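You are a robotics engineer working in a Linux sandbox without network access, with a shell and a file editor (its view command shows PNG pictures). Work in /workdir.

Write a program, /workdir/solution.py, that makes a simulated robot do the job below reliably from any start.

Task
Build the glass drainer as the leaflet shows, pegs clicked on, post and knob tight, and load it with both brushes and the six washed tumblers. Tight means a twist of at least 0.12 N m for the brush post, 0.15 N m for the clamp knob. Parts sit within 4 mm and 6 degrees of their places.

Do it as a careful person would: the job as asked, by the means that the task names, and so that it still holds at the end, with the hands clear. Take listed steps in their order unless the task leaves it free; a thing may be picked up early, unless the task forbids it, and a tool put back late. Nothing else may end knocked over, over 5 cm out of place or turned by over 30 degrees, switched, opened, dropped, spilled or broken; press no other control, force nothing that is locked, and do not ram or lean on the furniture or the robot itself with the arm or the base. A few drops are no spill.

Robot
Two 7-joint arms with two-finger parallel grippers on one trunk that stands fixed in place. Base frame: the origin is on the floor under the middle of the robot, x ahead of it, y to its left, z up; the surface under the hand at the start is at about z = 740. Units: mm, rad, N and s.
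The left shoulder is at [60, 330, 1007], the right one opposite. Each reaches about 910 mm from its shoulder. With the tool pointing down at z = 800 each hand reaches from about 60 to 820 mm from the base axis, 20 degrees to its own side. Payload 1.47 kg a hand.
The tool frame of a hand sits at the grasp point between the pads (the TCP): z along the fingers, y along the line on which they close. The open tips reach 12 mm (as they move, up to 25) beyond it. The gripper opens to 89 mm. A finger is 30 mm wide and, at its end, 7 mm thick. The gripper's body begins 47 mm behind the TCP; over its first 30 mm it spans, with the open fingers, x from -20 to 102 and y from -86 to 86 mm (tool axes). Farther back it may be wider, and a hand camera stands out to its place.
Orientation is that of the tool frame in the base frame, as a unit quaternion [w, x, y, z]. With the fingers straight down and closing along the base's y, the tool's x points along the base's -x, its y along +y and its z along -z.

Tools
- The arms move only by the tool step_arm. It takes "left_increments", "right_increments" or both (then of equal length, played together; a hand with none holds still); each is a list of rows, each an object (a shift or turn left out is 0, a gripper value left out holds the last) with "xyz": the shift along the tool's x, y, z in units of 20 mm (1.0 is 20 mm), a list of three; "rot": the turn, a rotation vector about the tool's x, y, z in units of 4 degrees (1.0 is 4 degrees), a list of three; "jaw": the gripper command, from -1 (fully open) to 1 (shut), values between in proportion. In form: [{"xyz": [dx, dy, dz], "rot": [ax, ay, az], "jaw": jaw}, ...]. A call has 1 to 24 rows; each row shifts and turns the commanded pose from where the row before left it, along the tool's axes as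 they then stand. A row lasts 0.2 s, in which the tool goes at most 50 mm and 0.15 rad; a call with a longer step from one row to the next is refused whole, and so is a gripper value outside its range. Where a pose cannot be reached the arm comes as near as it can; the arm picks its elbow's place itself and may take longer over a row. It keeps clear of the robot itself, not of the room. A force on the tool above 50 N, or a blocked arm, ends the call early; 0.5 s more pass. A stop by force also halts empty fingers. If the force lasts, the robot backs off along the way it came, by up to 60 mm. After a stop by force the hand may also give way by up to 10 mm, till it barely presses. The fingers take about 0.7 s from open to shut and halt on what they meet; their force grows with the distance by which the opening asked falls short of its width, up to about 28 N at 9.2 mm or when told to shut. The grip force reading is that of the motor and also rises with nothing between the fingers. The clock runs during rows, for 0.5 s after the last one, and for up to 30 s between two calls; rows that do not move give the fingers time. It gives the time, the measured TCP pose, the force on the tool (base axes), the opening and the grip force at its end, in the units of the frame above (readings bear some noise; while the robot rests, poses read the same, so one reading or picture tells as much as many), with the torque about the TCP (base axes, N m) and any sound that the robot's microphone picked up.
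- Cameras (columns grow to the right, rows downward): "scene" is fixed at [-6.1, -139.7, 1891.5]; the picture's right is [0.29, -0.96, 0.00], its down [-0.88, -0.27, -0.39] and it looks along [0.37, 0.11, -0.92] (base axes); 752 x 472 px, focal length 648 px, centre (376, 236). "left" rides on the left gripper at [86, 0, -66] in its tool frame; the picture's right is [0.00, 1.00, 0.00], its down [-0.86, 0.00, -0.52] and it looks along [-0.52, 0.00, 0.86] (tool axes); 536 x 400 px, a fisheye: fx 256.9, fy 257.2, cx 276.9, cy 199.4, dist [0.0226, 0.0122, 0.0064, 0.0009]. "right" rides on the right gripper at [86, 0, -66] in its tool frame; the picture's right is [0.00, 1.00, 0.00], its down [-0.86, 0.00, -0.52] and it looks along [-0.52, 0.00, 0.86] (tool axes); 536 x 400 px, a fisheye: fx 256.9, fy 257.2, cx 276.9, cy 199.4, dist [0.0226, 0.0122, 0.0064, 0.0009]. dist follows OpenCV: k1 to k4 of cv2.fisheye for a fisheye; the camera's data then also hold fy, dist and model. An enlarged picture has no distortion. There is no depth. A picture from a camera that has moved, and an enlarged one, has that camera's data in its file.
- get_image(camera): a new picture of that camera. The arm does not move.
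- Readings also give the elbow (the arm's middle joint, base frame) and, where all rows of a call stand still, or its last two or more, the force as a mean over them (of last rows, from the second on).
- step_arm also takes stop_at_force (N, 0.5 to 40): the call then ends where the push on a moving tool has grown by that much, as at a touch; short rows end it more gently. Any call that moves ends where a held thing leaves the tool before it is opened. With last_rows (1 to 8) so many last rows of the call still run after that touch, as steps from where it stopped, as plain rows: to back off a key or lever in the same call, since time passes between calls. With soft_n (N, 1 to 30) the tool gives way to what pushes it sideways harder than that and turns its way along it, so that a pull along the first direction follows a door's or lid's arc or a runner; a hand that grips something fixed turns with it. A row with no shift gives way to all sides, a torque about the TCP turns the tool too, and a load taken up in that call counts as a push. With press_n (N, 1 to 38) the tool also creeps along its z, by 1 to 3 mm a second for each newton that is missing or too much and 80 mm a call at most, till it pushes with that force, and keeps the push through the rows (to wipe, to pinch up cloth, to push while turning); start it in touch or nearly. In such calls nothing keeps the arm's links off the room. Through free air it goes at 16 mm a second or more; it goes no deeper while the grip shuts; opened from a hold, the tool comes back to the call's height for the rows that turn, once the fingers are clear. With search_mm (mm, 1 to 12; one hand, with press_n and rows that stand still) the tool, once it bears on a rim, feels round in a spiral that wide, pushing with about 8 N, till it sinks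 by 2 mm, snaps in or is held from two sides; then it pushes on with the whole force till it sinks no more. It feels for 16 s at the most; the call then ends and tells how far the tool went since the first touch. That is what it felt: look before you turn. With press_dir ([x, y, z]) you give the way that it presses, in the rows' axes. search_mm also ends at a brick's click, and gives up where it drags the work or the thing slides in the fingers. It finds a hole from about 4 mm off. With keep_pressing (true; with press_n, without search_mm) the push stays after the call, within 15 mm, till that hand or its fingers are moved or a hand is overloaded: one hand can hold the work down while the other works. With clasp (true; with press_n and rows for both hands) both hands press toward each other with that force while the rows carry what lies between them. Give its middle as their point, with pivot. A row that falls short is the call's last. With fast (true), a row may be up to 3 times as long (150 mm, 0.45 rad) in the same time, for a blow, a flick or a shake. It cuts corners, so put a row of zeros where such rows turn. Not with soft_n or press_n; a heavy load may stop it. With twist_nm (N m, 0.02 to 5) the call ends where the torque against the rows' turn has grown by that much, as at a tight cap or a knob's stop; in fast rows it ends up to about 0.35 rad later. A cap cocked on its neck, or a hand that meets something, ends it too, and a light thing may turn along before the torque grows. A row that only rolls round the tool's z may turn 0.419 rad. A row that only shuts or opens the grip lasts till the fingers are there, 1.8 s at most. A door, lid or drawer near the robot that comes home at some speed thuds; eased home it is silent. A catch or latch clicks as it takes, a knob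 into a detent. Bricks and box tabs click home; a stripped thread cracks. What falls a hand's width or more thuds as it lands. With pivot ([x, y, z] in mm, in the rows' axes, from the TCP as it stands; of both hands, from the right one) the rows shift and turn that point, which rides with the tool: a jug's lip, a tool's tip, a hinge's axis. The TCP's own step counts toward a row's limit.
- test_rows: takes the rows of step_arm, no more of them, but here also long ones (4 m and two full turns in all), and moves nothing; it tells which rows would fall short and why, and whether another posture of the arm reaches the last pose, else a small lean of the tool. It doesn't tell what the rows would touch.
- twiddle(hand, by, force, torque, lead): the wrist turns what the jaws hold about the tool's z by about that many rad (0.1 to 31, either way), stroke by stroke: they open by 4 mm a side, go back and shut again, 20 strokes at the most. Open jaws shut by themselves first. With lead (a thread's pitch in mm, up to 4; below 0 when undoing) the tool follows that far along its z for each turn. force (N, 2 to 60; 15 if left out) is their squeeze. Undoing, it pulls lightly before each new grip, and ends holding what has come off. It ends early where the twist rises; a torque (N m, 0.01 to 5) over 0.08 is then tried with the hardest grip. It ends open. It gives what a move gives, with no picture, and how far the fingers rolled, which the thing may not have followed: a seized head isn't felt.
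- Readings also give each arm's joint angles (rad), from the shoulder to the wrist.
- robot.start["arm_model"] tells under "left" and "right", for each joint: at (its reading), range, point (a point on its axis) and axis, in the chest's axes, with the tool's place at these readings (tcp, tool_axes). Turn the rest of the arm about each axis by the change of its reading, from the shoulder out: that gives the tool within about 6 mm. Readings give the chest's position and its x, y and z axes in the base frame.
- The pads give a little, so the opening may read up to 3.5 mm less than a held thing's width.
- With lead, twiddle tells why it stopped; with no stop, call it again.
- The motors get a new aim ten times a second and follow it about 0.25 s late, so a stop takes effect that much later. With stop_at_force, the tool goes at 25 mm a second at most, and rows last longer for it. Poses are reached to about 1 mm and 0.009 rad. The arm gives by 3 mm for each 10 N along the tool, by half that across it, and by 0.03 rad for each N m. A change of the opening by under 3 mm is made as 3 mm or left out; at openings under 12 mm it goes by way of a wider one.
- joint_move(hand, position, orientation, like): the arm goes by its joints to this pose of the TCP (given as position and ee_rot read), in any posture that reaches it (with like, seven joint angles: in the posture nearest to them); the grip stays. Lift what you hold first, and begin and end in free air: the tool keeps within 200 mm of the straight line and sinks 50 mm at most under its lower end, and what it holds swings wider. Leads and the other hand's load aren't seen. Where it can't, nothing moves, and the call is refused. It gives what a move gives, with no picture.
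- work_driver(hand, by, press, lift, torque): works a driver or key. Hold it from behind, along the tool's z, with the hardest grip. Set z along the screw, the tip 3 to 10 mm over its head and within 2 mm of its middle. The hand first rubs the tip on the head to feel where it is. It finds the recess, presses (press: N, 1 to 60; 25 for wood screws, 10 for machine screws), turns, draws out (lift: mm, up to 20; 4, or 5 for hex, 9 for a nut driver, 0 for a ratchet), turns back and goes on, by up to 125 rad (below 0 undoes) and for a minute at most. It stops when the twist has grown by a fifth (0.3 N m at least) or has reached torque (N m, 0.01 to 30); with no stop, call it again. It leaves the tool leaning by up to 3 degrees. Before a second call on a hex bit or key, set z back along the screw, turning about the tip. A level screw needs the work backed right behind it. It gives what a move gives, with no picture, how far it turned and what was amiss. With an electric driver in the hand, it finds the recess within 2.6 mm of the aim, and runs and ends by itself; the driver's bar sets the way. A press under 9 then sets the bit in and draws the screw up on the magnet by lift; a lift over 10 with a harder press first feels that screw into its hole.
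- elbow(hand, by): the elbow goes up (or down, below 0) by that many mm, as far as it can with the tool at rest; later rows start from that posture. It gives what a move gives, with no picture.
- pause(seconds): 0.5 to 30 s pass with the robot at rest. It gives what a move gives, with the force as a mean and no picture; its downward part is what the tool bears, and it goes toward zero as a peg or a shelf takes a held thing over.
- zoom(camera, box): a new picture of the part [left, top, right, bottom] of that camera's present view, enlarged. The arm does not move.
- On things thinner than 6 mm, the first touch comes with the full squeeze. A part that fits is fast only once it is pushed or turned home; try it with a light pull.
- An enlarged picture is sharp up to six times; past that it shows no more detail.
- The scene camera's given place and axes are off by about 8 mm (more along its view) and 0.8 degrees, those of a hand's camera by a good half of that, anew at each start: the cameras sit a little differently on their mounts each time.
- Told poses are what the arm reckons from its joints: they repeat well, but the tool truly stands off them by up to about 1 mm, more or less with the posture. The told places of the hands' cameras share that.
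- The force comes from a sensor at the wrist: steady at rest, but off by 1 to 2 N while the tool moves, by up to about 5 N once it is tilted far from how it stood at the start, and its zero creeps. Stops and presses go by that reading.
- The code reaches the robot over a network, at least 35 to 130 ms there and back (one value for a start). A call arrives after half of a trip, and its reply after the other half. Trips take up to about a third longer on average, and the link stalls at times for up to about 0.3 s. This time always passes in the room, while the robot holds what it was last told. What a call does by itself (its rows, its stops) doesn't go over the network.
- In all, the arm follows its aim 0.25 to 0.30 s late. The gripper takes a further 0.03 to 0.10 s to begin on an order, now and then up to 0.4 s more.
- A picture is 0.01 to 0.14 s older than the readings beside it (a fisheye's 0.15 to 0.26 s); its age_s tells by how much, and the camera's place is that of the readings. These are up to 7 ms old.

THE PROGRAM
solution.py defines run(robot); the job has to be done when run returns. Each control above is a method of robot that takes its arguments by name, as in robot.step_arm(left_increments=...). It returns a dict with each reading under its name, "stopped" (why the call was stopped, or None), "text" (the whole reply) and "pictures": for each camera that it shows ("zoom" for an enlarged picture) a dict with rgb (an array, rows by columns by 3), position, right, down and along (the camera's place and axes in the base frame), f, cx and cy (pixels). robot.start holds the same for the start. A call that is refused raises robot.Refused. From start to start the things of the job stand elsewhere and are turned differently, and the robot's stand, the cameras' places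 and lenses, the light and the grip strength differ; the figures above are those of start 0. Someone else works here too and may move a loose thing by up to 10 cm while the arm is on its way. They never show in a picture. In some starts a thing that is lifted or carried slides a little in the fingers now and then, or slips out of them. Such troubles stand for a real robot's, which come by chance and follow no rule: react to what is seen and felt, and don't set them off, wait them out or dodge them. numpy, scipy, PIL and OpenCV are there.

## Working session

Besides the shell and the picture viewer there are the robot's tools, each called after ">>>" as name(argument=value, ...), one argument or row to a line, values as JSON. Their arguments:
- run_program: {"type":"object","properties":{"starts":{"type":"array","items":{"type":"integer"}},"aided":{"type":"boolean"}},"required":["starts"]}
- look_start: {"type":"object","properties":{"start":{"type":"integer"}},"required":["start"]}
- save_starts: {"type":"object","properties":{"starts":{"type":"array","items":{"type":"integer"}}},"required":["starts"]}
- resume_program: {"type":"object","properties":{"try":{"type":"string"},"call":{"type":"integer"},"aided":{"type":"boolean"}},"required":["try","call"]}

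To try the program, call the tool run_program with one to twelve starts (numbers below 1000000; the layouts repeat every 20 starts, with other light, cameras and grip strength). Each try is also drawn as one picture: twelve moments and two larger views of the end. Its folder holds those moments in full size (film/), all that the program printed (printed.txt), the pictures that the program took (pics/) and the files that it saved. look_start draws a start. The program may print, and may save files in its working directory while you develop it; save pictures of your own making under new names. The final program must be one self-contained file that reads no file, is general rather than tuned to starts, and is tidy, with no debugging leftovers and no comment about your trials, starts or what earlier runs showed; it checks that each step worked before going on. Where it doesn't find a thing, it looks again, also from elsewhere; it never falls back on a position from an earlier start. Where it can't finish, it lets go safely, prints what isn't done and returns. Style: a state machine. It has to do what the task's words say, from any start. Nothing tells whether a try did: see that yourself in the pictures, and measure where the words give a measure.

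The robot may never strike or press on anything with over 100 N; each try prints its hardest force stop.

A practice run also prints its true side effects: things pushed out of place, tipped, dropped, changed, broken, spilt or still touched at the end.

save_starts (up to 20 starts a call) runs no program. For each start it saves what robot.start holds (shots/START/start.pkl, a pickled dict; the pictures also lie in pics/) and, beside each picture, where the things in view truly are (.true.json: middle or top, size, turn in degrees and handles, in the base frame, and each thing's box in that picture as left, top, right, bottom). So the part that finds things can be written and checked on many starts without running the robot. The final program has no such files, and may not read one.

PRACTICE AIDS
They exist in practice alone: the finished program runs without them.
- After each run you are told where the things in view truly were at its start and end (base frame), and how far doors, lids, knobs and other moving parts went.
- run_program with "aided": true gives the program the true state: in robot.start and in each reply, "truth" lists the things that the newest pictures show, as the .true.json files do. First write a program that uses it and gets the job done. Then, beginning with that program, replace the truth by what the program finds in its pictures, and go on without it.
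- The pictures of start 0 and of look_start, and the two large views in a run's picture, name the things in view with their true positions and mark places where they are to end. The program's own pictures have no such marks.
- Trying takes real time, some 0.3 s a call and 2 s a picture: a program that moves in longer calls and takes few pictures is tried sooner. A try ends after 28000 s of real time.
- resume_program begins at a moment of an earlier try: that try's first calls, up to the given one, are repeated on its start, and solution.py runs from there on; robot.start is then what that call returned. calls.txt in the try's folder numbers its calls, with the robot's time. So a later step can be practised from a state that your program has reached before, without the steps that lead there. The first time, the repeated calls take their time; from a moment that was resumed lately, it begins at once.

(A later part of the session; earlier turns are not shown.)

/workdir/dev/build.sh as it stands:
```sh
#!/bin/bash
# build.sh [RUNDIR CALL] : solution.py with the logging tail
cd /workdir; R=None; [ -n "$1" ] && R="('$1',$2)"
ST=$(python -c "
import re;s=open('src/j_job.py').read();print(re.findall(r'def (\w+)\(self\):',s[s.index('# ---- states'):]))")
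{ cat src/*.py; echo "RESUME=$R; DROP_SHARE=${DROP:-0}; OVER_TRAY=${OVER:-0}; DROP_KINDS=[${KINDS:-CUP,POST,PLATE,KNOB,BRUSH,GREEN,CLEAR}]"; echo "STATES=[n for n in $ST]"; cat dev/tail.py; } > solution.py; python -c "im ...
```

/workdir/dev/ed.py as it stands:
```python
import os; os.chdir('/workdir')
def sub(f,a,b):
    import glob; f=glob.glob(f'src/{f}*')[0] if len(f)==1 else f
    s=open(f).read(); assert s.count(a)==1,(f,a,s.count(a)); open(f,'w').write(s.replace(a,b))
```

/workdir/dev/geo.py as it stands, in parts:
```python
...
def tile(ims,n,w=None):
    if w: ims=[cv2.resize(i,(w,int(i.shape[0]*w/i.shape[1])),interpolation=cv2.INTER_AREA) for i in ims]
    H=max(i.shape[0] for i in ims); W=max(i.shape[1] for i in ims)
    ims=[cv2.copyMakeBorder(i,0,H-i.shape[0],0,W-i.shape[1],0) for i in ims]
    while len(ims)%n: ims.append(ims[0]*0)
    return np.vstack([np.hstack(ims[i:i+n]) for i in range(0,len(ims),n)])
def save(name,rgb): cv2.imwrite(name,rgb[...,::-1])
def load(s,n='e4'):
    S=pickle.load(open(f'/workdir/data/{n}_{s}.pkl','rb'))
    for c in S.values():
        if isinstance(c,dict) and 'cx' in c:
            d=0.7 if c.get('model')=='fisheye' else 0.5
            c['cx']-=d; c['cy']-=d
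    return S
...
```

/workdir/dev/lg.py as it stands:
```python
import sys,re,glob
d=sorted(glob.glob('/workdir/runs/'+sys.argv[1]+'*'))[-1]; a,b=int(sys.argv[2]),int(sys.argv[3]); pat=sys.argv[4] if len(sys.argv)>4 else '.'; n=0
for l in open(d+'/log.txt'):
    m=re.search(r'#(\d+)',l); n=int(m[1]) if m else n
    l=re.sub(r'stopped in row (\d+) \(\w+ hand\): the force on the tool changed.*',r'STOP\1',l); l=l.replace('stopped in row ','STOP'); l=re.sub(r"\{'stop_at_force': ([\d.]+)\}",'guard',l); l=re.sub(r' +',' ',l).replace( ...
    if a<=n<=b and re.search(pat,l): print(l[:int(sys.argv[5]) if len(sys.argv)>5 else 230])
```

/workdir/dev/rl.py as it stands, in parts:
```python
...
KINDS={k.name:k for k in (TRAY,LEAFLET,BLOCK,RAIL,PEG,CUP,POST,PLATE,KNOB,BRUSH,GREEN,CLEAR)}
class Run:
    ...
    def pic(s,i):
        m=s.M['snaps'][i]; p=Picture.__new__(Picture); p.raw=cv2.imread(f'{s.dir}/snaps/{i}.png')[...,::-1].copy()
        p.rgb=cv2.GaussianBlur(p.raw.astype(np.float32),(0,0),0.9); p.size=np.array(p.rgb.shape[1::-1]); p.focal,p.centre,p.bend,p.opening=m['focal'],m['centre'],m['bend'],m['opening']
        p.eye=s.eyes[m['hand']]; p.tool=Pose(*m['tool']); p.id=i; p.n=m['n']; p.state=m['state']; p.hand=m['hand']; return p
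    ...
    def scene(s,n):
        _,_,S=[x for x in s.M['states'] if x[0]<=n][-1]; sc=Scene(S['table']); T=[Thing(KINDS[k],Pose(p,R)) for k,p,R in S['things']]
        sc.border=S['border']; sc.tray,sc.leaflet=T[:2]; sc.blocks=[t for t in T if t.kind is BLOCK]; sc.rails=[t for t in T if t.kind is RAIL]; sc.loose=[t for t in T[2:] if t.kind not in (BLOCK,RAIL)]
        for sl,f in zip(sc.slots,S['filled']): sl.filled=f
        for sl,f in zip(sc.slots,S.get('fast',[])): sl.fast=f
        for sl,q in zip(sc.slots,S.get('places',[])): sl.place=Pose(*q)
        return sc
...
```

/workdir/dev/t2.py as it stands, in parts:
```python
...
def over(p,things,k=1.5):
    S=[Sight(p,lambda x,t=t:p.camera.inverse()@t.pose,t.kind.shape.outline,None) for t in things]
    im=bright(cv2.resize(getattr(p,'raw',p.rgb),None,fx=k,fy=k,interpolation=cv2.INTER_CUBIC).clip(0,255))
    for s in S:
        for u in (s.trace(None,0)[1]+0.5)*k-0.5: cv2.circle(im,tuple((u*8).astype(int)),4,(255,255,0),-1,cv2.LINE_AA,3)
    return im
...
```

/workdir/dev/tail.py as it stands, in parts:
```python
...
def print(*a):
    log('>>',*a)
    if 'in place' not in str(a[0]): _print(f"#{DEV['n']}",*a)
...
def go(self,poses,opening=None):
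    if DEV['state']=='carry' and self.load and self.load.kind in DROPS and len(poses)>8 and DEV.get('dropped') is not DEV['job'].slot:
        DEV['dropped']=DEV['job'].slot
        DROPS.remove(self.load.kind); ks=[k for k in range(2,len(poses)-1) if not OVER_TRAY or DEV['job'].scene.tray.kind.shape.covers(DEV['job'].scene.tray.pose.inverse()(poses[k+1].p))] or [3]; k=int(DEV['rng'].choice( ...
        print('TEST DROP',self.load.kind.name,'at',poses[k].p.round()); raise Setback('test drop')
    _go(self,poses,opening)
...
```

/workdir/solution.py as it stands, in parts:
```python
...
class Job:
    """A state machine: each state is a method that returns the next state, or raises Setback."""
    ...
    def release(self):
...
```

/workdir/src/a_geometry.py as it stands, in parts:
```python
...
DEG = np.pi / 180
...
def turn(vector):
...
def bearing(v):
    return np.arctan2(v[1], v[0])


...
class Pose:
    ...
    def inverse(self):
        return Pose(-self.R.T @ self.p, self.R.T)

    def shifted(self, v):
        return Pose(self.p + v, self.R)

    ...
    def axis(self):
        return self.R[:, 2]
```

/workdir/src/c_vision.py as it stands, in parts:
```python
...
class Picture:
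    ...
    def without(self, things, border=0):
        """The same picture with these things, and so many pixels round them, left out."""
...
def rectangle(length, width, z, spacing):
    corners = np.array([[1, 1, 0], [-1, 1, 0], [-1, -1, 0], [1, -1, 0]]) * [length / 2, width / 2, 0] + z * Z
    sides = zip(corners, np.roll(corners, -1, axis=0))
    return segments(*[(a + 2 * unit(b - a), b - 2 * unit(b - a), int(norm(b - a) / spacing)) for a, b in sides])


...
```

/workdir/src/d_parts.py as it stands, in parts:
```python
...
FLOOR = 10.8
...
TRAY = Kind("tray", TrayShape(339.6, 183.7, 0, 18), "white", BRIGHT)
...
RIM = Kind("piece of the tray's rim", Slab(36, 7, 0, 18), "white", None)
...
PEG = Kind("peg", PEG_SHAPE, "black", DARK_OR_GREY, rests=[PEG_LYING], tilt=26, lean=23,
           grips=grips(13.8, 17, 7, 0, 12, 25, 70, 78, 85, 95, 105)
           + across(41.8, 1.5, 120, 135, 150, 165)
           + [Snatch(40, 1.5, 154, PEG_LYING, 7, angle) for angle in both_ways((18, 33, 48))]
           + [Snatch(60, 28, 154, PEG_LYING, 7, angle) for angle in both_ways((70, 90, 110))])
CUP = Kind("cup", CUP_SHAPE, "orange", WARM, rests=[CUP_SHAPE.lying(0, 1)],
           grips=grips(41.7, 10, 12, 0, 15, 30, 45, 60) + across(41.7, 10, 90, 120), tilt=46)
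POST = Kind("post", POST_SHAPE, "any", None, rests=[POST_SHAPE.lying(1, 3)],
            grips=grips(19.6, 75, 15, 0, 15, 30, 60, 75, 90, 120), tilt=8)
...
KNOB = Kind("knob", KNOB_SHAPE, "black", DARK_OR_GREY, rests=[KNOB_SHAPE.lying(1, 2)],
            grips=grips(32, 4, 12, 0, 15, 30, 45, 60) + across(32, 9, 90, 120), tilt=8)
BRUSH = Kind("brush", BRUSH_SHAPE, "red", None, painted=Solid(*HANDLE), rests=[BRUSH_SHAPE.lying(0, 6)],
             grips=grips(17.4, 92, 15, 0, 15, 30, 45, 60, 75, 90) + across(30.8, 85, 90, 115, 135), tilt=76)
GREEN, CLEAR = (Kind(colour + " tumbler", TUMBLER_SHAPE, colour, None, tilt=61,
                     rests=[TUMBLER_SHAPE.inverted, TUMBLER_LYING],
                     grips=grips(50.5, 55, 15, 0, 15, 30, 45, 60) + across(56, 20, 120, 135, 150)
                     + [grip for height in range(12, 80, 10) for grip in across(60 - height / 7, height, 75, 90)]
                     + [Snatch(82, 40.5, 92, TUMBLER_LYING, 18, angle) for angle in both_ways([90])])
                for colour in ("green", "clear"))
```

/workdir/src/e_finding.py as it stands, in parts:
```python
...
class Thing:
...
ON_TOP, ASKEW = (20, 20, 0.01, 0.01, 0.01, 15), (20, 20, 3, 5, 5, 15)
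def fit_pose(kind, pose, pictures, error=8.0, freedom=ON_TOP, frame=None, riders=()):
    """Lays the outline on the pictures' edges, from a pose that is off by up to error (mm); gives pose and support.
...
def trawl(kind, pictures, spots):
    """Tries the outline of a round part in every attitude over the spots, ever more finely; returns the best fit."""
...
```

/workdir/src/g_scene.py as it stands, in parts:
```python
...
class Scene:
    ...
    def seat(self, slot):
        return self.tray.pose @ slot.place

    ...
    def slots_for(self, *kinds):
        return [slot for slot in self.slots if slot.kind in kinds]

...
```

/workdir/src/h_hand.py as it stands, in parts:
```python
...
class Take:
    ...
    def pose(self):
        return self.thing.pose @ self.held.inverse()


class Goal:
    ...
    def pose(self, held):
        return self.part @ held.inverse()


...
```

```bash
cd /workdir; grep "== choose" runs/026_start42/log.txt | awk '{printf "%s %s %s %s | ", $3,$4,$5,$6}'; echo; grep -h "TEST DROP" runs/0*/printed.txt | awk '{print $4}' | sort | uniq -c; cat dev/all20.sh; sed -n 1,200p dev/fake.py
```

```text
#41 t83 real135  | #55 t123 real176 peg | #72 t154 real224 peg | #99 t196 real294 peg | #113 t228 real339 peg | #121 t242 real361 peg | #138 t270 real408 peg | #153 t300 real458 peg | #170 t331 real516 peg | #184 t358 real558 peg | #199 t386 real591 peg | #216 t419 real639 peg | #229 t443 real672 peg | #244 t472 real714 peg | #263 t507 real772 peg | #276 t529 real803 peg | #290 t552 real843 peg | #307 t583 real900 peg | #325 t608 real945 cup | #343 t636 real997 cup | #394 t800 real1359 post | #414 t836 real1455 plate | #488 t1094 real2165 knob | #509 t1132 real2233 brush | #529 t1170 real2283 brush | #548 t1202 real2334 green | #566 t1231 real2379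 green | #584 t1262 real2429 green | #602 t1292 real2480 clear | #621 t1323 real2536 clear | #640 t1356 real2589 clear | 
      2 brush
      6 clear
      1 cup
      7 green
      1 knob
      1 plate
export OMP_NUM_THREADS=1; cd /workdir/dev; (python $1 0 1 2 3 4 5 6 7 8 9 > ../tmp/o1.txt 2>&1 & python $1 10 11 12 13 14 15 16 17 18 19 > ../tmp/o2.txt 2>&1; wait); cat ../tmp/o[12].txt
from lib import *
import time,types
KINDS={k.name:k for k in (TRAY,LEAFLET,BLOCK,RAIL,PEG,CUP,POST,PLATE,KNOB,BRUSH,GREEN,CLEAR)}
class Kin(FakeRobot):
    def __init__(s,n):
        super().__init__(n); s.r=dict(s.start); l=Link(s); s.A={h:Arm(l,h) for h in('left','right')}; s.aim={h:s.A[h].pose for h in s.A}; s.q={h:s.A[h].joints for h in s.A}; s.rows=0; s.slack=9
    def out(s,text=''):
        for h in s.A:
            x,y,z,w=Rotation.from_matrix(s.aim[h].R).as_quat(); s.r.update({h+'_position':s.aim[h].p,h+'_ee_rot':[w,x,y,z],h+'_joint angles':s.q[h]})
        return dict(s.r,stopped=None,text=text)
    def step_arm(s,**k):
        for h in s.A:
            for row in k.get(h+'_increments',[]):
                s.aim[h]=s.aim[h]@Pose(np.array(row.get('xyz',[0,0,0]))*20,turn(np.array(row.get('rot',[0,0,0]))*4*DEG)); s.rows+=1
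                s.q[h],short=s.A[h].chain.solve(s.q[h],s.aim[h]); s.slack=min(s.slack,s.A[h].chain.slack(s.q[h]))
                if 'jaw' in row: s.r[h+'_width']=(1-row['jaw'])/2*89
        return s.out()
    def joint_move(s,hand,position,orientation,like):
        w,x,y,z=orientation; s.aim[hand]=Pose(position,Rotation.from_quat([x,y,z,w]).as_matrix()); s.q[hand]=np.array(like); return s.out()
def load_scene(sc,n):
    sc.table,sc.border,T=pickle.load(open(f'/workdir/data/g7_{n}.pkl','rb')); T=[Thing(KINDS[k],Pose(p,R)) for k,p,R in T]
    sc.tray,sc.leaflet=T[:2]; sc.blocks=[t for t in T if t.kind is BLOCK]; sc.rails=[t for t in T if t.kind is RAIL]; sc.loose=[t for t in T[2:] if t.kind not in (BLOCK,RAIL)]
def dry(n,verbose=False):
    rb=Kin(n); J=Job(rb); sc=J.scene; t0=time.time()
    for h in J.hands: J.park(h)
    load_scene(sc,n); log=[]; worst=(0,'')
    for i in range(34):
        try:
            rb.slack=9
            if J.choose()!=J.approach: break
            h,take,goal=J.hand,J.take,J.goal; th=take.thing; gp=goal.pose(take.held)
            tag=f"{th.kind.name[:3]}{h.name[0].upper()}{take.grip.pitch/DEG:.0f}"+('' if goal.slot else '^' if goal.part.axis[2]>0.8 else '_')
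            c2=J.planner.rate(h,gp,take.grip.width+LET_GO,25); take.cost=J.planner.rate(h,take.pose,take.opening,25); log.append(tag.replace('R0','R').replace('L0','L'))
            worst=max(worst,(round(take.cost),tag+' take'),(round(c2),tag+' put'))
            if verbose: print(tag,th.pose.p,round(take.cost),'->',gp.p,round(c2),'lean',round(lean_of(take.pose)/DEG),round(lean_of(gp)/DEG),f'{time.time()-t0:.0f}')
            J.travel(h,take.pose.shifted(rise_over(th,take.pose)*Z),take.opening); h.move(take.pose); h.grip(take.grip.width)
            sc.loose.remove(th); h.load,h.load_width=Thing(th.kind,take.held),take.grip.width
            J.travel(h,gp.shifted(goal.approach*Z))
            if goal.slot: h.move(gp); J.release(); pose=J.planner.viewpoint(h,sc.seat(J.slot).p,300,bearing(h.aim.R[:,0]),10*DEG); pose and J.travel(h,pose,89); log[-1]+='' if pose else '?'
            else: J.set_down()
            tw=h.twist(h.joints,h.aim); log[-1]+=f'(tw{tw:.1f})' if tw>1.3 else ''
            if rb.slack<0.05: log[-1]+=f'(slack{rb.slack:.2f})'
        except Setback as e:
            log.append(f'!!{e}!!'); break
    print(n,f't{time.time()-t0:.0f} rows{rb.rows}',' '.join(log),worst,flush=True)
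    return J
if __name__=='__main__':
    for n in sys.argv[1:]: dry(int(n),len(sys.argv)==2)
```

```bash
cd /workdir/dev; python - <<'E'
from ed import sub
sub('dev/tail.py',"and DEV.get('dropped') is not DEV['job'].slot:\n        DEV['dropped']=DEV['job'].slot\n","and DEV['job'].goal.slot:\n")
E
cd ..; DROP=1 KINDS=CUP,CUP,CUP,POST,POST,POST bash dev/build.sh 026_start42 307; cat >> solution.py <<'E'
MOST_SETBACKS=7
def tighten(self): self.release(); return None
Job.tighten=tighten
E
```

```text
(no output)
```

>>> resume_program(
  try="026_start42",
  call=307,
)

```text
start 42: the program ran to its end; ended at 2938 s after 1331 calls; force stops 1, the hardest at 50 N; side effects: none; picture: runs/037_start42/film.png
truly, at the start (base frame, mm): 
truly, at the end (base frame, mm): 
#315 TEST DROP cup at [295.  24. 864.]
#315 setback in carry: test drop
#343 TEST DROP cup at [353. 139. 864.]
#343 setback in carry: test drop
#402 TEST DROP cup at [362.  39. 844.]
#402 setback in carry: test drop
#451 setback in carry: the right arm did not get there: stopped in row 12 (right hand): the held thing left the tool; the commanded pose is now the measured one
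#499 TEST DROP post at [489. -86. 891.]
#499 setback in carry: test drop
#522 looking for the post again
#549 looking for the post again
#577 looking for the post again
#604 looking for the post again
#610 looking for the post again
#633 looking for the post again
#639 looking for the post again
#660 looking for the post again
#688 looking for the post again
#715 looking for the post again
#721 looking for the post again
#743 looking for the post again
#770 looking for the post again
#776 looking for the post again
#799 looking for the post again
#805 looking for the post again
#850 setback in choose: no post is to be had
#873 looking for the post again
#898 setback in choose: no post is to be had
#919 looking for the post again
#948 looking for the post again
#975 looking for the post again
#1003 looking for the post again
#1030 looking for the post again
#1058 looking for the post again
#1085 looking for the post again
#1113 looking for the post again
#1140 looking for the post again
#1146 looking for the post again
#1168 looking for the post again
#1195 looking for the post again
#1223 looking for the post again
#1229 looking for the post again
#1251 looking for the post again
#1279 looking for the post again
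#1306 looking for the post again
#1312 looking for the post again
#1334 looking for the post again
#1358 setback in choose: no post is to be had
#1380 looking for the post again
#1404 setback in choose: no post is to be had
#1426 looking for the post again
#1454 looking for the post again
#1460 looking for the post again
#1480 setback in choose: no post is to be had
#1500 looking for the post again
#1529 looking for the post again
#1556 looking for the post again
#1585 looking for the post again
#1612 looking for the post again
#1618 looking for the post again
#1637 setback in choose: no post is to be had
#1638 not done: 1 x post, 1 x plate, 1 x knob, 2 x brush, 3 x green tumbler, 3 x clear tumbler
calls 1638 sim 2938 real 4500
```

```bash
cd /workdir; python dev/lg.py 037 307 640 "== s[uc]|!!|found|plan|fit . post|fit .. post|fit ... post|STOP" 230 | sed 's/gre([^)]*):[0-9./]*//g; s/cle([^)]*):[0-9./]*//g; s/bru([^)]*):[0-9./]*//g' | cut -c1-220; grep -n "50 N\|force" runs/037_start42/log.txt | head -5
```

```text
 plan right pitch 0 [281.9 32.1 740.] -> [542. -84.7 750.9] slot
!! setback test drop
== survey #316 t597 real710 cup
 found pos(416,-333,746):1.00/0.75 kno(295,251,740):0.86/0.99  cup(284,31,740):0.81/0.78 pla(334,377,753):0.73/0.85   cup(320,146,740):0.70/0.79 gre(6
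 plan right pitch 0 [283.8 30.8 740.] -> [542.4 -83.4 751.5] slot
!! setback test drop
== survey #344 t652 real798 cup
 found pos(416,-333,746):1.00/0.58 kno(295,251,740):0.87/0.99 cup(363,41,740):0.83/0.83   pla(334,376,753):0.74/0.86 cup(321,146,740):0.70/0.79  gre(6
== scour #365 t680 real851 cup
 found pos(415,-333,746):1.00/0.67 kno(296,251,740):0.85/0.99   pla(335,376,753):0.72/0.84  cup(362,39,740):0.79/0.77 cup(320,146,740):0.75/0.74 gre(6
 plan right pitch 0 [361.8 39. 740.] -> [541.7 -84.3 750.5] slot
!! setback test drop
== survey #403 t767 real970 cup
 found pos(416,-333,746):1.00/0.79 kno(295,252,740):0.85/1.00   pla(334,377,753):0.72/0.86  cup(350,40,740):0.82/0.70 cup(321,146,740):0.69/0.80 gre(6
 plan right pitch 0 [350. 39.7 740.] -> [542.6 -83.1 751.5] slot
 #435 t827 6 R guard [541.7 -84.7 786.4] w 40.3 F [-0.1 -0.1 0.1] STOP6
 plan right pitch 0 [320.6 146.3 740.] -> [433.7 -89.2 750.8] slot
 #451 t858 22 R [386.7 10.3 865.] w 0.0 F [-0.4 0.3 -0.1] STOP12 heard: thud
!! setback the right arm did not get there: STOP12 (right hand): the held thing left the tool; the commanded pose is now the measured one
>> setback in carry: the right arm did not get there: STOP12 (right hand): the held thing left the tool; the commanded pose is now the measured one
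== survey #452 t860 real1107 cup
 found pos(416,-333,746):1.00/0.61 kno(295,251,740):0.86/1.00  pla(334,377,753):0.73/0.86  cup(349,78,740):0.82/0.75   gre(4
 plan right pitch 0 [349.2 77.8 740.] -> [434. -88.5 751.3] slot
 #483 t921 6 R guard [433. -89.9 785.9] w 41.9 F [-0.2 0.5 0.3] STOP6
 plan right pitch 0 [415.8 -332.8 745.6] -> [488.8 -86.3 751.2] slot
 fit 21 post pic55 e10 sup 0.71 tool-d [-0.8 0.7 0.] mid [-0.8 0.7 0.] rot [0. -0. 1.1] at [414.9 -333.4 745.6]
!! setback test drop
== survey #500 t950 real1237 post
 found pos(433,-275,746):1.00/0.61 kno(295,252,740):0.87/1.00   pla(334,377,753):0.73/0.87    cle(
 plan right pitch 0 [433.2 -275. 745.6] -> [488.2 -85.6 751.5] slot
 fit 23 post pic64 e10 sup 0.28 tool-d [5. 0.5 0.] mid [5. 0.5 0.] rot [0. 0. -0.1] at [438.1 -274.3 745.6]
== survey #528 t996 real1306 post
 found pos(433,-275,746):1.00/0.59 kno(295,251,740):0.88/1.00   pla(334,377,753):0.74/0.86    cle(
 plan right pitch 0 [433.2 -275.2 745.6] -> [488.2 -85.6 751.5] slot
 fit 25 post pic75 e10 sup 0.23 tool-d [4.7 0.6 0.] mid [4.7 0.6 0.] rot [0. -0. -0.1] at [437.9 -274.8 745.6]
== survey #555 t1043 real1380 post
 found pos(417,-330,746):1.00/0.49 kno(295,251,740):0.87/1.00   pla(334,377,753):0.74/0.86    cle(
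 plan right pitch 0 [417. -330.3 745.6] -> [488.2 -86. 751.2] slot
 fit 27 post pic86 e10 sup 0.24 tool-d [12.7 0.7 0.] mid [12.7 0.7 0.] rot [-0. -0. -0.] at [429.7 -331.6 745.6]
== survey #583 t1090 real1450 post
 found pos(434,-274,746):1.00/0.47 kno(295,252,740):0.87/0.98   pla(334,377,753):0.73/0.84    cle(
 plan right pitch 0 [433.5 -274.2 745.6] -> [488.1 -85.7 751.4] slot
 fit 29 post pic97 e10 sup 0.27 tool-d [3.7 1.7 -0.] mid [3.7 1.7 -0.] rot [-0. -0. -0.4] at [437.5 -275. 745.6]
 plan right pitch 0 [539.7 -131.9 740.] -> [488.1 -85.7 751.4] slot
 fit 30 post pic99 e10 sup 0.41 tool-d [-9.4 1.2 -0.] mid [-9.4 1.2 -0.] rot [0. 0. -0.2] at [538.3 -141.3 740.]
== survey #610 t1137 real1529 post
 found pos(433,-276,746):1.00/0.52 kno(295,251,740):0.87/1.00   pla(334,377,753):0.73/0.87    cle(
 plan right pitch 0 [433.3 -276. 745.6] -> [488.2 -85.8 751.4] slot
 fit 32 post pic108 e10 sup 0.27 tool-d [4.5 -0.1 0.] mid [4.5 -0.1 0.] rot [-0. 0. 0.1] at [437.7 -274.8 745.6]
 plan right pitch 0 [539.8 -130.4 740.] -> [488.2 -85.8 751.4] slot
 fit 33 post pic110 e10 sup 0.37 tool-d [-11.3 0.3 -0.] mid [-11.3 0.3 -0.] rot [0. -0. -0.1] at [537.2 -141.4 740.]
== survey #639 t1188 real1613 post
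8:  #312 t592 5 R {'stop_at_force': 4.0} [282.6  29.3 774.4] w 63.7 F [-0.2  0.3 -0.4]   
35:  #340 t645 5 R {'stop_at_force': 4.0} [283.8  28.7 773.9] w 63.7 F [ 0.2  0.4 -0.1]   
80:  #399 t761 5 R {'stop_at_force': 4.0} [361.7  38.9 774.4] w 63.7 F [ 0.1  0.1 -0.1]   
108:  #428 t815 5 R {'stop_at_force': 4.0} [349.3  38.1 774.1] w 64.0 F [ 0.2  0.3 -0.1]   
116:  #435 t827 6 R {'stop_at_force': 4.0} [541.7 -84.7 786.4] w 40.3 F [-0.1 -0.1  0.1]  stopped in row 6  
```

View /workdir/runs/037_start42/film.png

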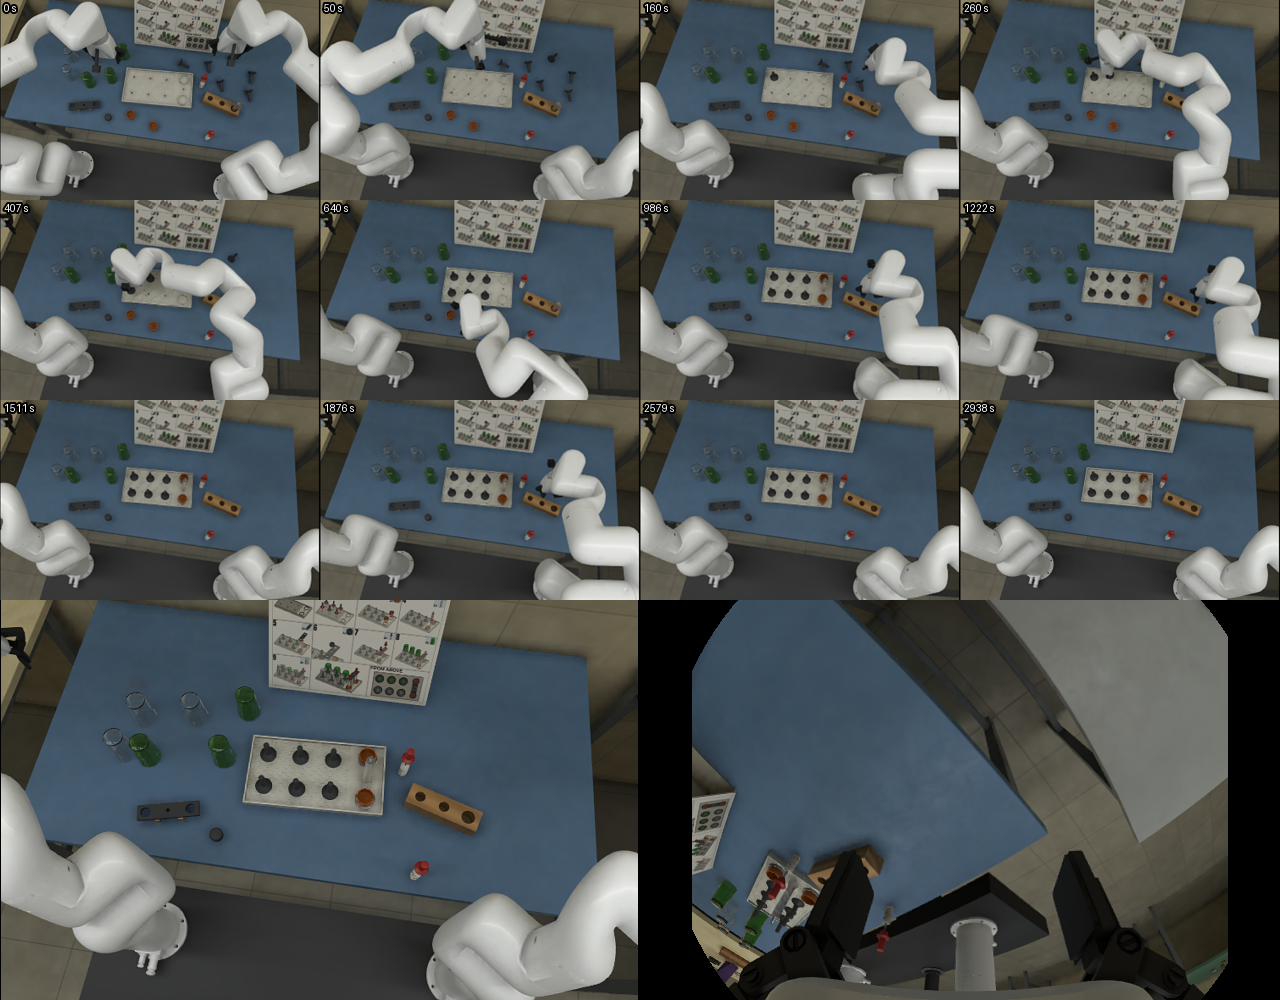

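```bash
cd /workdir; grep -n -i "above\|overload\|50 N\|blocked" runs/037_start42/log.txt | cut -c1-250 | head -5; grep -n "== scour" -A24 runs/037_start42/log.txt | grep "found\|== scour" | sed 's/gre([^)]*):[0-9./]*//g; s/cle([^)]*):[0-9./]*//g; s/bru([^)]*):[0-9./]*//g' | cut -c1-150; cd dev; python - <<'E'
from rl import *
R=Run('037'); S=R.M['snaps']; ids=[i for i,s in enumerate(S) if s['state']=='scour' and 800<s['n']<852]; print(ids)
ims=[over(R.pic(i),[],1.5)[:480,90:730] for i in ids[8:12]]
save('/workdir/tmp/a.png',tile(ims,2))
E
```

```text
57:== scour #365 t680 real851 cup
69-   found pos(415,-333,746):1.00/0.67 kno(296,251,740):0.85/0.99   pla(335,376,753):0.72/0.84  cup(362,39,740):0.79/0.77 cup(320,146,740):0.75/0.74 
443:== scour #823 t1499 real2167 post
456-   found kno(295,251,740):0.85/1.00   pla(334,376,753):0.71/0.82       pos(932,207,740):0.53/0.39 blo(433,-275,740):0.86/0.85
[185, 186, 187, 188, 189, 190, 191, 192, 193, 194, 195]
```

View /workdir/tmp/a.png

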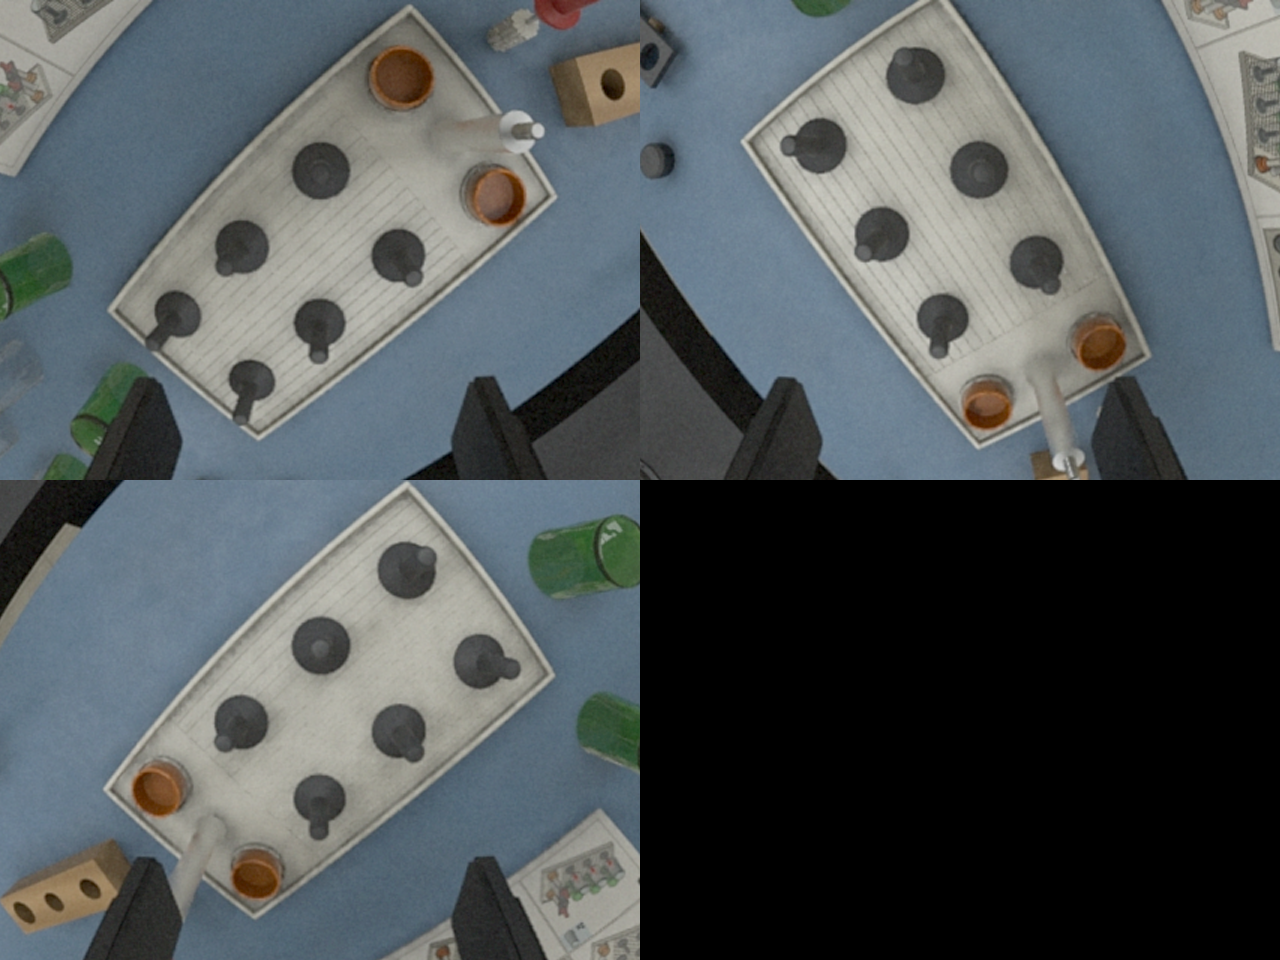

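```bash
cd /workdir; for f in runs/0[12]*/log.txt runs/03*/log.txt; do grep -B4 "^!! setback.*\(left the tool\|slipped\)" $f | grep "^  #\|^==" | tail -40 | awk -v f=$(basename $(dirname $f)) '/^==/{s=$2" "$6" "$7} /stopped in row/{print f,s,$0}' | cut -c1-150; done | head -30; grep -c "slipped out" runs/0[12]*/log.txt runs/03*/log.txt | grep -v ":0"; awk '/F \[/{ if (match($0,/F \[[^]]*\]/)) {s=substr($0,RSTART+3,RLENGTH-4); split(s,a," "); f=sqrt(a[1]^2+a[2]^2+a[3]^2); if (f>12) print}}' runs/037_start42/log.txt | cut -c1-200 | head; grep -n "stopped in" runs/037_start42/log.txt | grep -v stop_at_force | cut -c1-220 | head
```

```text
026_start42 carry peg    #80 t173 24 R  [ 594.4 -430.9  814.6] w 0.0 F [ 0.  -0.2  0. ]  stopped in row 12 stops so far: 1, the hardest at 50 N
026_start55 carry peg    #92 t193 24 R  [604.5 -29.9 921.4] w 0.0 F [ 0.1  0.  -0.1]  stopped in row 23 heard: thud
026_start56 carry green tumbler   #576 t1174 24 L  [550.7 489.9 932.4] w 30.0 F [-0.2 -0.6  2.5]  stopped in row 7  heard: thud
027_start58 carry peg    #186 t372 18 R  [569.1 -10.7 837.9] w 0.0 F [ 0.5 -0.4  0. ]  stopped in row 17 
036_start42 carry green tumbler   #645 t1384 24 L  [469.3 378.7 910.1] w 0.0 F [-0.2 -0.3 -0.5]  stopped in row 8  
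037_start42 carry cup    #451 t858 22 R  [386.7  10.3 865. ] w 0.0 F [-0.4  0.3 -0.1]  stopped in row 12 heard: thud
139:  #451 t858 22 R  [386.7  10.3 865. ] w 0.0 F [-0.4  0.3 -0.1]  stopped in row 12 heard: thud
140:!! setback the right arm did not get there: stopped in row 12 (right hand): the held thing left the tool; the commanded pose is now the measured one
141:>> setback in carry: the right arm did not get there: stopped in row 12 (right hand): the held thing left the tool; the commanded pose is now the measured one
```

```bash
cd /workdir; python dev/lg.py 026_start42 72 100 "" 220 | cut -c1-240 | head -32
```

```text
 #72 t154 5 R [520.6 164.7 858.4] w 27.7 F [0.4 0. -0.2] stops so far: 1, the hardest at 50 N
== choose #72 t154 real224 peg
 plan right pitch 78 [629.5 -421.7 760.9] -> [619.3 -459.2 747.9] table
== approach #72 t154 real225 peg
 #73 t160 24 R [571.7 -281.9 933.3] w 35.6 F [0.5 0. -0.2] stops so far: 1, the hardest at 50 N
 #74 t164 14 R [587.3 -420.9 834.5] w 35.6 F [0.3 -0.1 -0.1] stops so far: 1, the hardest at 50 N
 fit 5 peg pic17 e10 sup 0.99 tool-d [-0.5 -1.9 0.2] mid [-0.5 -1.7 0.2] rot [0.2 0. 0.3] at [629.9 -423.6 760.9]
== pick #76 t165 real237 peg
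 #77 t166 1 R [588.2 -422. 821.4] w 35.6 F [0.2 0.1 -0.3] stops so far: 1, the hardest at 50 N
 #78 t169 11 R guard [588.8 -421.8 771.8] w 35.6 F [0.2 -0.2 -0.1] stops so far: 1, the hardest at 50 N
 #79 t170 1 R [588.7 -421.9 771.7] w 13.9 F [0.4 -0.3 0.] stops so far: 1, the hardest at 50 N
== carry #79 t170 real243 peg
 #80 t173 24 R [594.4 -430.9 814.6] w 0.0 F [0. -0.2 0.] STOP12 stops so far: 1, the hardest at 50 N
!! setback the right arm did not get there: STOP12 (right hand): the held thing left the tool; the commanded pose is now the measured one
>> setback in carry: the right arm did not get there: STOP12 (right hand): the held thing left the tool; the commanded pose is now the measured one
== recover #80 t173 real248 peg
 #81 t174 1 R [594.4 -430.6 814.5] w 28.1 F [0.1 -0.1 0.] stops so far: 1, the hardest at 50 N
== survey #81 t174 real249 peg
 #82 t178 16 R [489.5 -669.9 1040.2] w 28.1 F [0.1 0.4 -0.3] stops so far: 1, the hardest at 50 N
 #83 t181 11 L [349.6 317.4 1081.5] w 88.8 F [-0.5 0.1 0.1] stops so far: 1, the hardest at 50 N
 #87 t184 6 L [480.2 247. 1079.6] w 88.8 F [-1. 0.7 -0.5] stops so far: 1, the hardest at 50 N
 #91 t188 8 L [700.7 407.1 1069.5] w 88.8 F [-0.7 0.3 -0.6] stops so far: 1, the hardest at 50 N
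 #95 t192 10 L [430.1 527.3 1061.] w 88.8 F [-0.3 0.7 -0.2] stops so far: 1, the hardest at 50 N
 #99 t196 8 L [489.6 669.9 1040.] w 88.8 F [-1. 0.2 0.2] stops so far: 1, the hardest at 50 N
 fit 6 tray pic18 e3 sup 0.87 tool-d [0.9 -0.6 -0.4] mid [0.9 -0.6 -0.4] rot [0. 0. -0.2] at [481.8 37.8 740.4]
 found pos(416,-333,746):1.00/0.56 kno(295,251,740):0.87/1.00 peg_(657,-197,761):0.75/0.93 bru(524,-175,740):0.79/0.87 bru(267,-224,740):0.71/0.94 peg_(690,-313,761):0.72/0.92 peg_(574,-368,761):0.71/0.93 pla(334,377,753
== choose #99 t196 real294 peg
 plan right pitch 78 [573.9 -367.8 760.9] -> [620.7 -389.2 747.9] table
== approach #99 t196 real295 peg
 #100 t206 14 R [554.5 -404.3 834.5] w 35.6 F [-0.1 -0.6 0.1] stops so far: 1, the hardest at 50 N
 fit 7 peg pic26 e10 sup 0.81 tool-d [2.2 0.1 -1.2] mid [2.2 0.4 -1.2] rot [0.3 -0. 0.5] at [572.7 -370. 760.9]
```

```bash
cd /workdir; python dev/lg.py 026_start42 41 72 "" 220 | cut -c1-200 | grep -v "^ *fit" | head -50;  grep -l "stops so far" runs/0[12]*/log.txt runs/03*/log.txt
```

```text
 #41 t83 joint_move R [489.4 -670.1 1040.1] w 88.8 F [-0.1 -0.1 -0.3]
 found pos(415,-333,746):1.00/0.68 kno(295,251,740):0.86/0.94 peg_(690,-313,761):0.72/0.97 peg_(634,-51,761):0.74/0.91 bru(267,-224,740):0.71/0.95 cup(281,31,740):0.85/0.79 bru(523,-175,740):0.76/0.84
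== choose #41 t83 real135
 plan right pitch 78 [528.6 -404.2 760.9] -> [514.3 -494.2 747.9] table
== approach #41 t83 real136 peg
 #42 t101 21 R [488.4 -416.2 834.4] w 36.0 F [0.2 -0.1 0.]
== pick #44 t102 real151 peg
 #45 t103 1 R [488.6 -417.7 822.4] w 36.0 F [0.2 -0.3 0.1]
 #46 t106 11 R guard [489.2 -417.8 771.4] w 36.0 F [0.5 -0.1 0.6]
 #47 t107 1 R [488.4 -418. 771.1] w 13.9 F [0.2 -0.3 0.6]
== carry #47 t107 real155 peg
 #48 t113 24 R [503.4 -467.3 822.5] w 13.9 F [0.4 -0.1 0.1]
 #49 t116 16 R [513.1 -498.5 816.2] w 13.9 F [0.3 -0.1 0.]
== set_down #51 t118 real170 peg
 #52 t119 1 R [513. -498.6 800.3] w 13.9 F [-0.1 0. 0.4]
 #53 t120 4 R guard [512.9 -499. 789.7] w 13.9 F [0.3 0.4 0.9] STOP4
 #54 t122 1 R [512.9 -499. 789.7] w 35.6 F [0.3 0.3 0.5]
 #55 t123 5 R [513. -499.2 848.8] w 35.6 F [0.2 0.1 0.7]
== choose #55 t123 real176 peg
 plan right pitch 0 [513.6 -494.5 740.] -> [518. 164.8 750.8] slot
== approach #55 t123 real177 peg
 #56 t128 18 R [513.5 -494.6 847.] w 35.6 F [0.1 0.1 0.]
== pick #58 t130 real184 peg
 #59 t130 1 R [514. -494. 834.6] w 35.6 F [0.2 0. 0.]
 #60 t133 11 R guard [513.4 -493.2 781.3] w 35.6 F [0. 0.3 -0.1]
 #61 t134 1 R [513.4 -493.2 781.3] w 13.5 F [-0.1 0.3 -0.2]
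== carry #61 t134 real190 peg
 #62 t140 24 R [516.5 72. 920.3] w 13.5 F [0.1 0.3 -0.5]
 #63 t143 11 R [517. 164.9 829.6] w 13.5 F [0.3 0.3 -0.4]
== insert #65 t144 real208 peg
 #67 t146 4 R [519. 164.1 818.5] w 13.5 F [0.2 0.1 -0.6]
 #68 t148 8 R guard [519.7 164.3 801.5] w 13.5 F [0.6 0. 0.7] STOP7
 #69 t149 4 R {'press_n': 5} [519.7 164.2 801.] w 13.5 F [0.9 -0.6 3.9]
 gap peg 5N before 9.2 after 8.7 off [0.6 -0.1]
== click #69 t149 real218 peg
 #70 t151 8 R {'press_n': 30} [520.7 164.4 789.7] w 13.5 F [0.1 -0.5 1.1] STOP8 heard: snap | stops so far: 1, the hardest at 50 N
 gap peg 30N before 8.7 after -2.6 off [1.6 0.1]
== release #70 t151 real221 peg
 #71 t152 1 R [520.6 164.3 789.2] w 27.7 F [0.4 0. 0.] stops so far: 1, the hardest at 50 N
 #72 t154 5 R [520.6 164.7 858.4] w 27.7 F [0.4 0. -0.2] stops so far: 1, the hardest at 50 N
== choose #72 t154 real224 peg
 plan right pitch 78 [629.5 -421.7 760.9] -> [619.3 -459.2 747.9] table
== approach #72 t154 real225 peg
runs/026_start42/log.txt
```

```bash
cd /workdir/dev; cat > s4.py <<'E'
from rl import *
import time
def probe(tag,sc,P,C,kinds):
    pics=C+P[2:4]
    spots = sc.tray.pose(np.mgrid[-184:185:8, -104:105:8, FLOOR:FLOOR + 1].reshape(3, -1).T)
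    rims = [Thing(RIM, sc.tray.pose @ Pose(point, turn(bearing(tangent) * Z))) for point, tangent in zip(*rectangle(*2 * TRAY.shape.half[:2] - 7, 0, 30))]
    M=[p.without(sc.fitted+sc.loose+rims,2) for p in pics]
    for k in kinds:
        t0=time.time(); t=trawl(k,M,spots); sl=sc.slots_for(k)[-1]
        print(tag,k.name,sc.tray.pose.inverse()(t.middle).round(),round(np.arccos(t.pose.axis[2])/DEG),f'{t.support:.2f} t{time.time()-t0:.0f}','seat',[(round(f[1],2),(f[0].p-sc.seat(sl).p).round()) for f in [fit_pose(k,sc.seat(sl).shifted(h*Z),C,4,ASKEW) for h in (0,sl.catch)]],flush=True)
R=Run('037'); S=R.M['snaps']
a=sys.argv[1]
if a=='a':
    ids=[i for i,s in enumerate(S) if s['state']=='scour' and 800<s['n']<852]; sc=R.scene(860); sc.loose=[t for t in sc.loose if t.kind is not POST]
    probe('post there',sc,[R.pic(i) for i in ids[:8]],[R.pic(i) for i in ids[8:]],[POST])
    ids=[i for i,s in enumerate(S) if s['state']=='scour' and s['n']<400]; sc=R.scene(400)
    probe('none',sc,[R.pic(i) for i in ids[:8]],[R.pic(i) for i in ids[8:]],[POST,PEG,CUP,KNOB,BRUSH,GREEN,CLEAR])
else:
    R=Run('036'); S=R.M['snaps']; ids=[i for i,s in enumerate(S) if s['state']=='scour']; sc=R.scene(790)
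    probe('036',sc,[R.pic(i) for i in ids[:8]],[R.pic(i) for i in ids[8:]],[BRUSH,GREEN,CLEAR,KNOB])
    R=Run('033'); sc=R.scene(9999); P=[R.pic(i) for i in R.M['data']]; sc.loose=[Thing(KINDS[k],Pose(p,Q)) for k,p,Q in pickle.load(open('/workdir/data/sc033.pkl','rb'))]
    probe('033',sc,P[:8],P[8:],[BRUSH,GREEN,CLEAR,KNOB])
E
export OMP_NUM_THREADS=1; (python s4.py a > ../tmp/o1.txt 2>&1 & python s4.py b > ../tmp/o2.txt 2>&1; wait); cat ../tmp/o[12].txt
```

```text
post there post [118.  31.  19.] 95 0.37 t28 seat [(0.64, array([1., 1., 1.])), (0.73, array([ 0., -1.,  7.]))]
none post [119.  -2.  71.] 172 0.24 t20 seat [(0.31, array([-9., -1.,  1.])), (0.27, array([-9., -1., 11.]))]
none peg [107.  -2.  37.] 137 0.20 t14 seat [(1.0, array([ 0., -0., -0.])), (0.99, array([0., 0., 1.]))]
none cup [123.  52.  18.] 165 0.02 t14 seat [(0.13, array([ 5.,  4., -0.])), (0.14, array([-6., -7.,  4.]))]
none knob [116.  52.  20.] 33 0.37 t17 seat [(0.27, array([-2., -4., -2.])), (0.3, array([ 1., -3., 11.]))]
none brush [162. -48.  25.] 98 0.34 t16 seat [(0.33, array([ 0., -6., -0.])), (0.33, array([ 0., -7.,  8.]))]
none green tumbler [131. -56.  50.] 168 0.42 t16 seat [(0.5, array([-7.,  6.,  0.])), (0.43, array([-8.,  4.,  6.]))]
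none clear tumbler [131. -56.  50.] 168 0.42 t18 seat [(0.39, array([-3.,  2., -2.])), (0.41, array([-2., -8.,  5.]))]
036 brush [117.  30.  28.] 85 0.32 t24 seat [(0.61, array([-0., -1.,  2.])), (0.55, array([-1.,  0.,  5.]))]
036 green tumbler [-42.  52.  42.] 98 0.29 t18 seat [(0.9, array([ 1., -1.,  0.])), (0.91, array([ 1., -1.,  1.]))]
036 clear tumbler [-42.  52.  42.] 98 0.29 t14 seat [(0.36, array([-2., -9.,  0.])), (0.37, array([-1., -9.,  4.]))]
036 knob [-59.  79.  28.] 163 0.36 t14 seat [(0.58, array([-0.,  1.,  3.])), (0.58, array([-0.,  2.,  5.]))]
033 brush [118.  33.  30.] 95 0.35 t17 seat [(0.61, array([-0., -0.,  2.])), (0.53, array([-0.,  1.,  5.]))]
033 green tumbler [-41.  52.  43.] 97 0.31 t16 seat [(0.5, array([-3.,  9., -1.])), (0.35, array([-5., -8.,  5.]))]
033 clear tumbler [-41.  52.  43.] 97 0.31 t15 seat [(0.47, array([ 3., -9.,  0.])), (0.44, array([  2., -10.,   4.]))]
033 knob [-40.  80.  24.] 11 0.16 t17 seat [(0.59, array([-0.,  1.,  3.])), (0.37, array([ 2.,  5., 10.]))]
```

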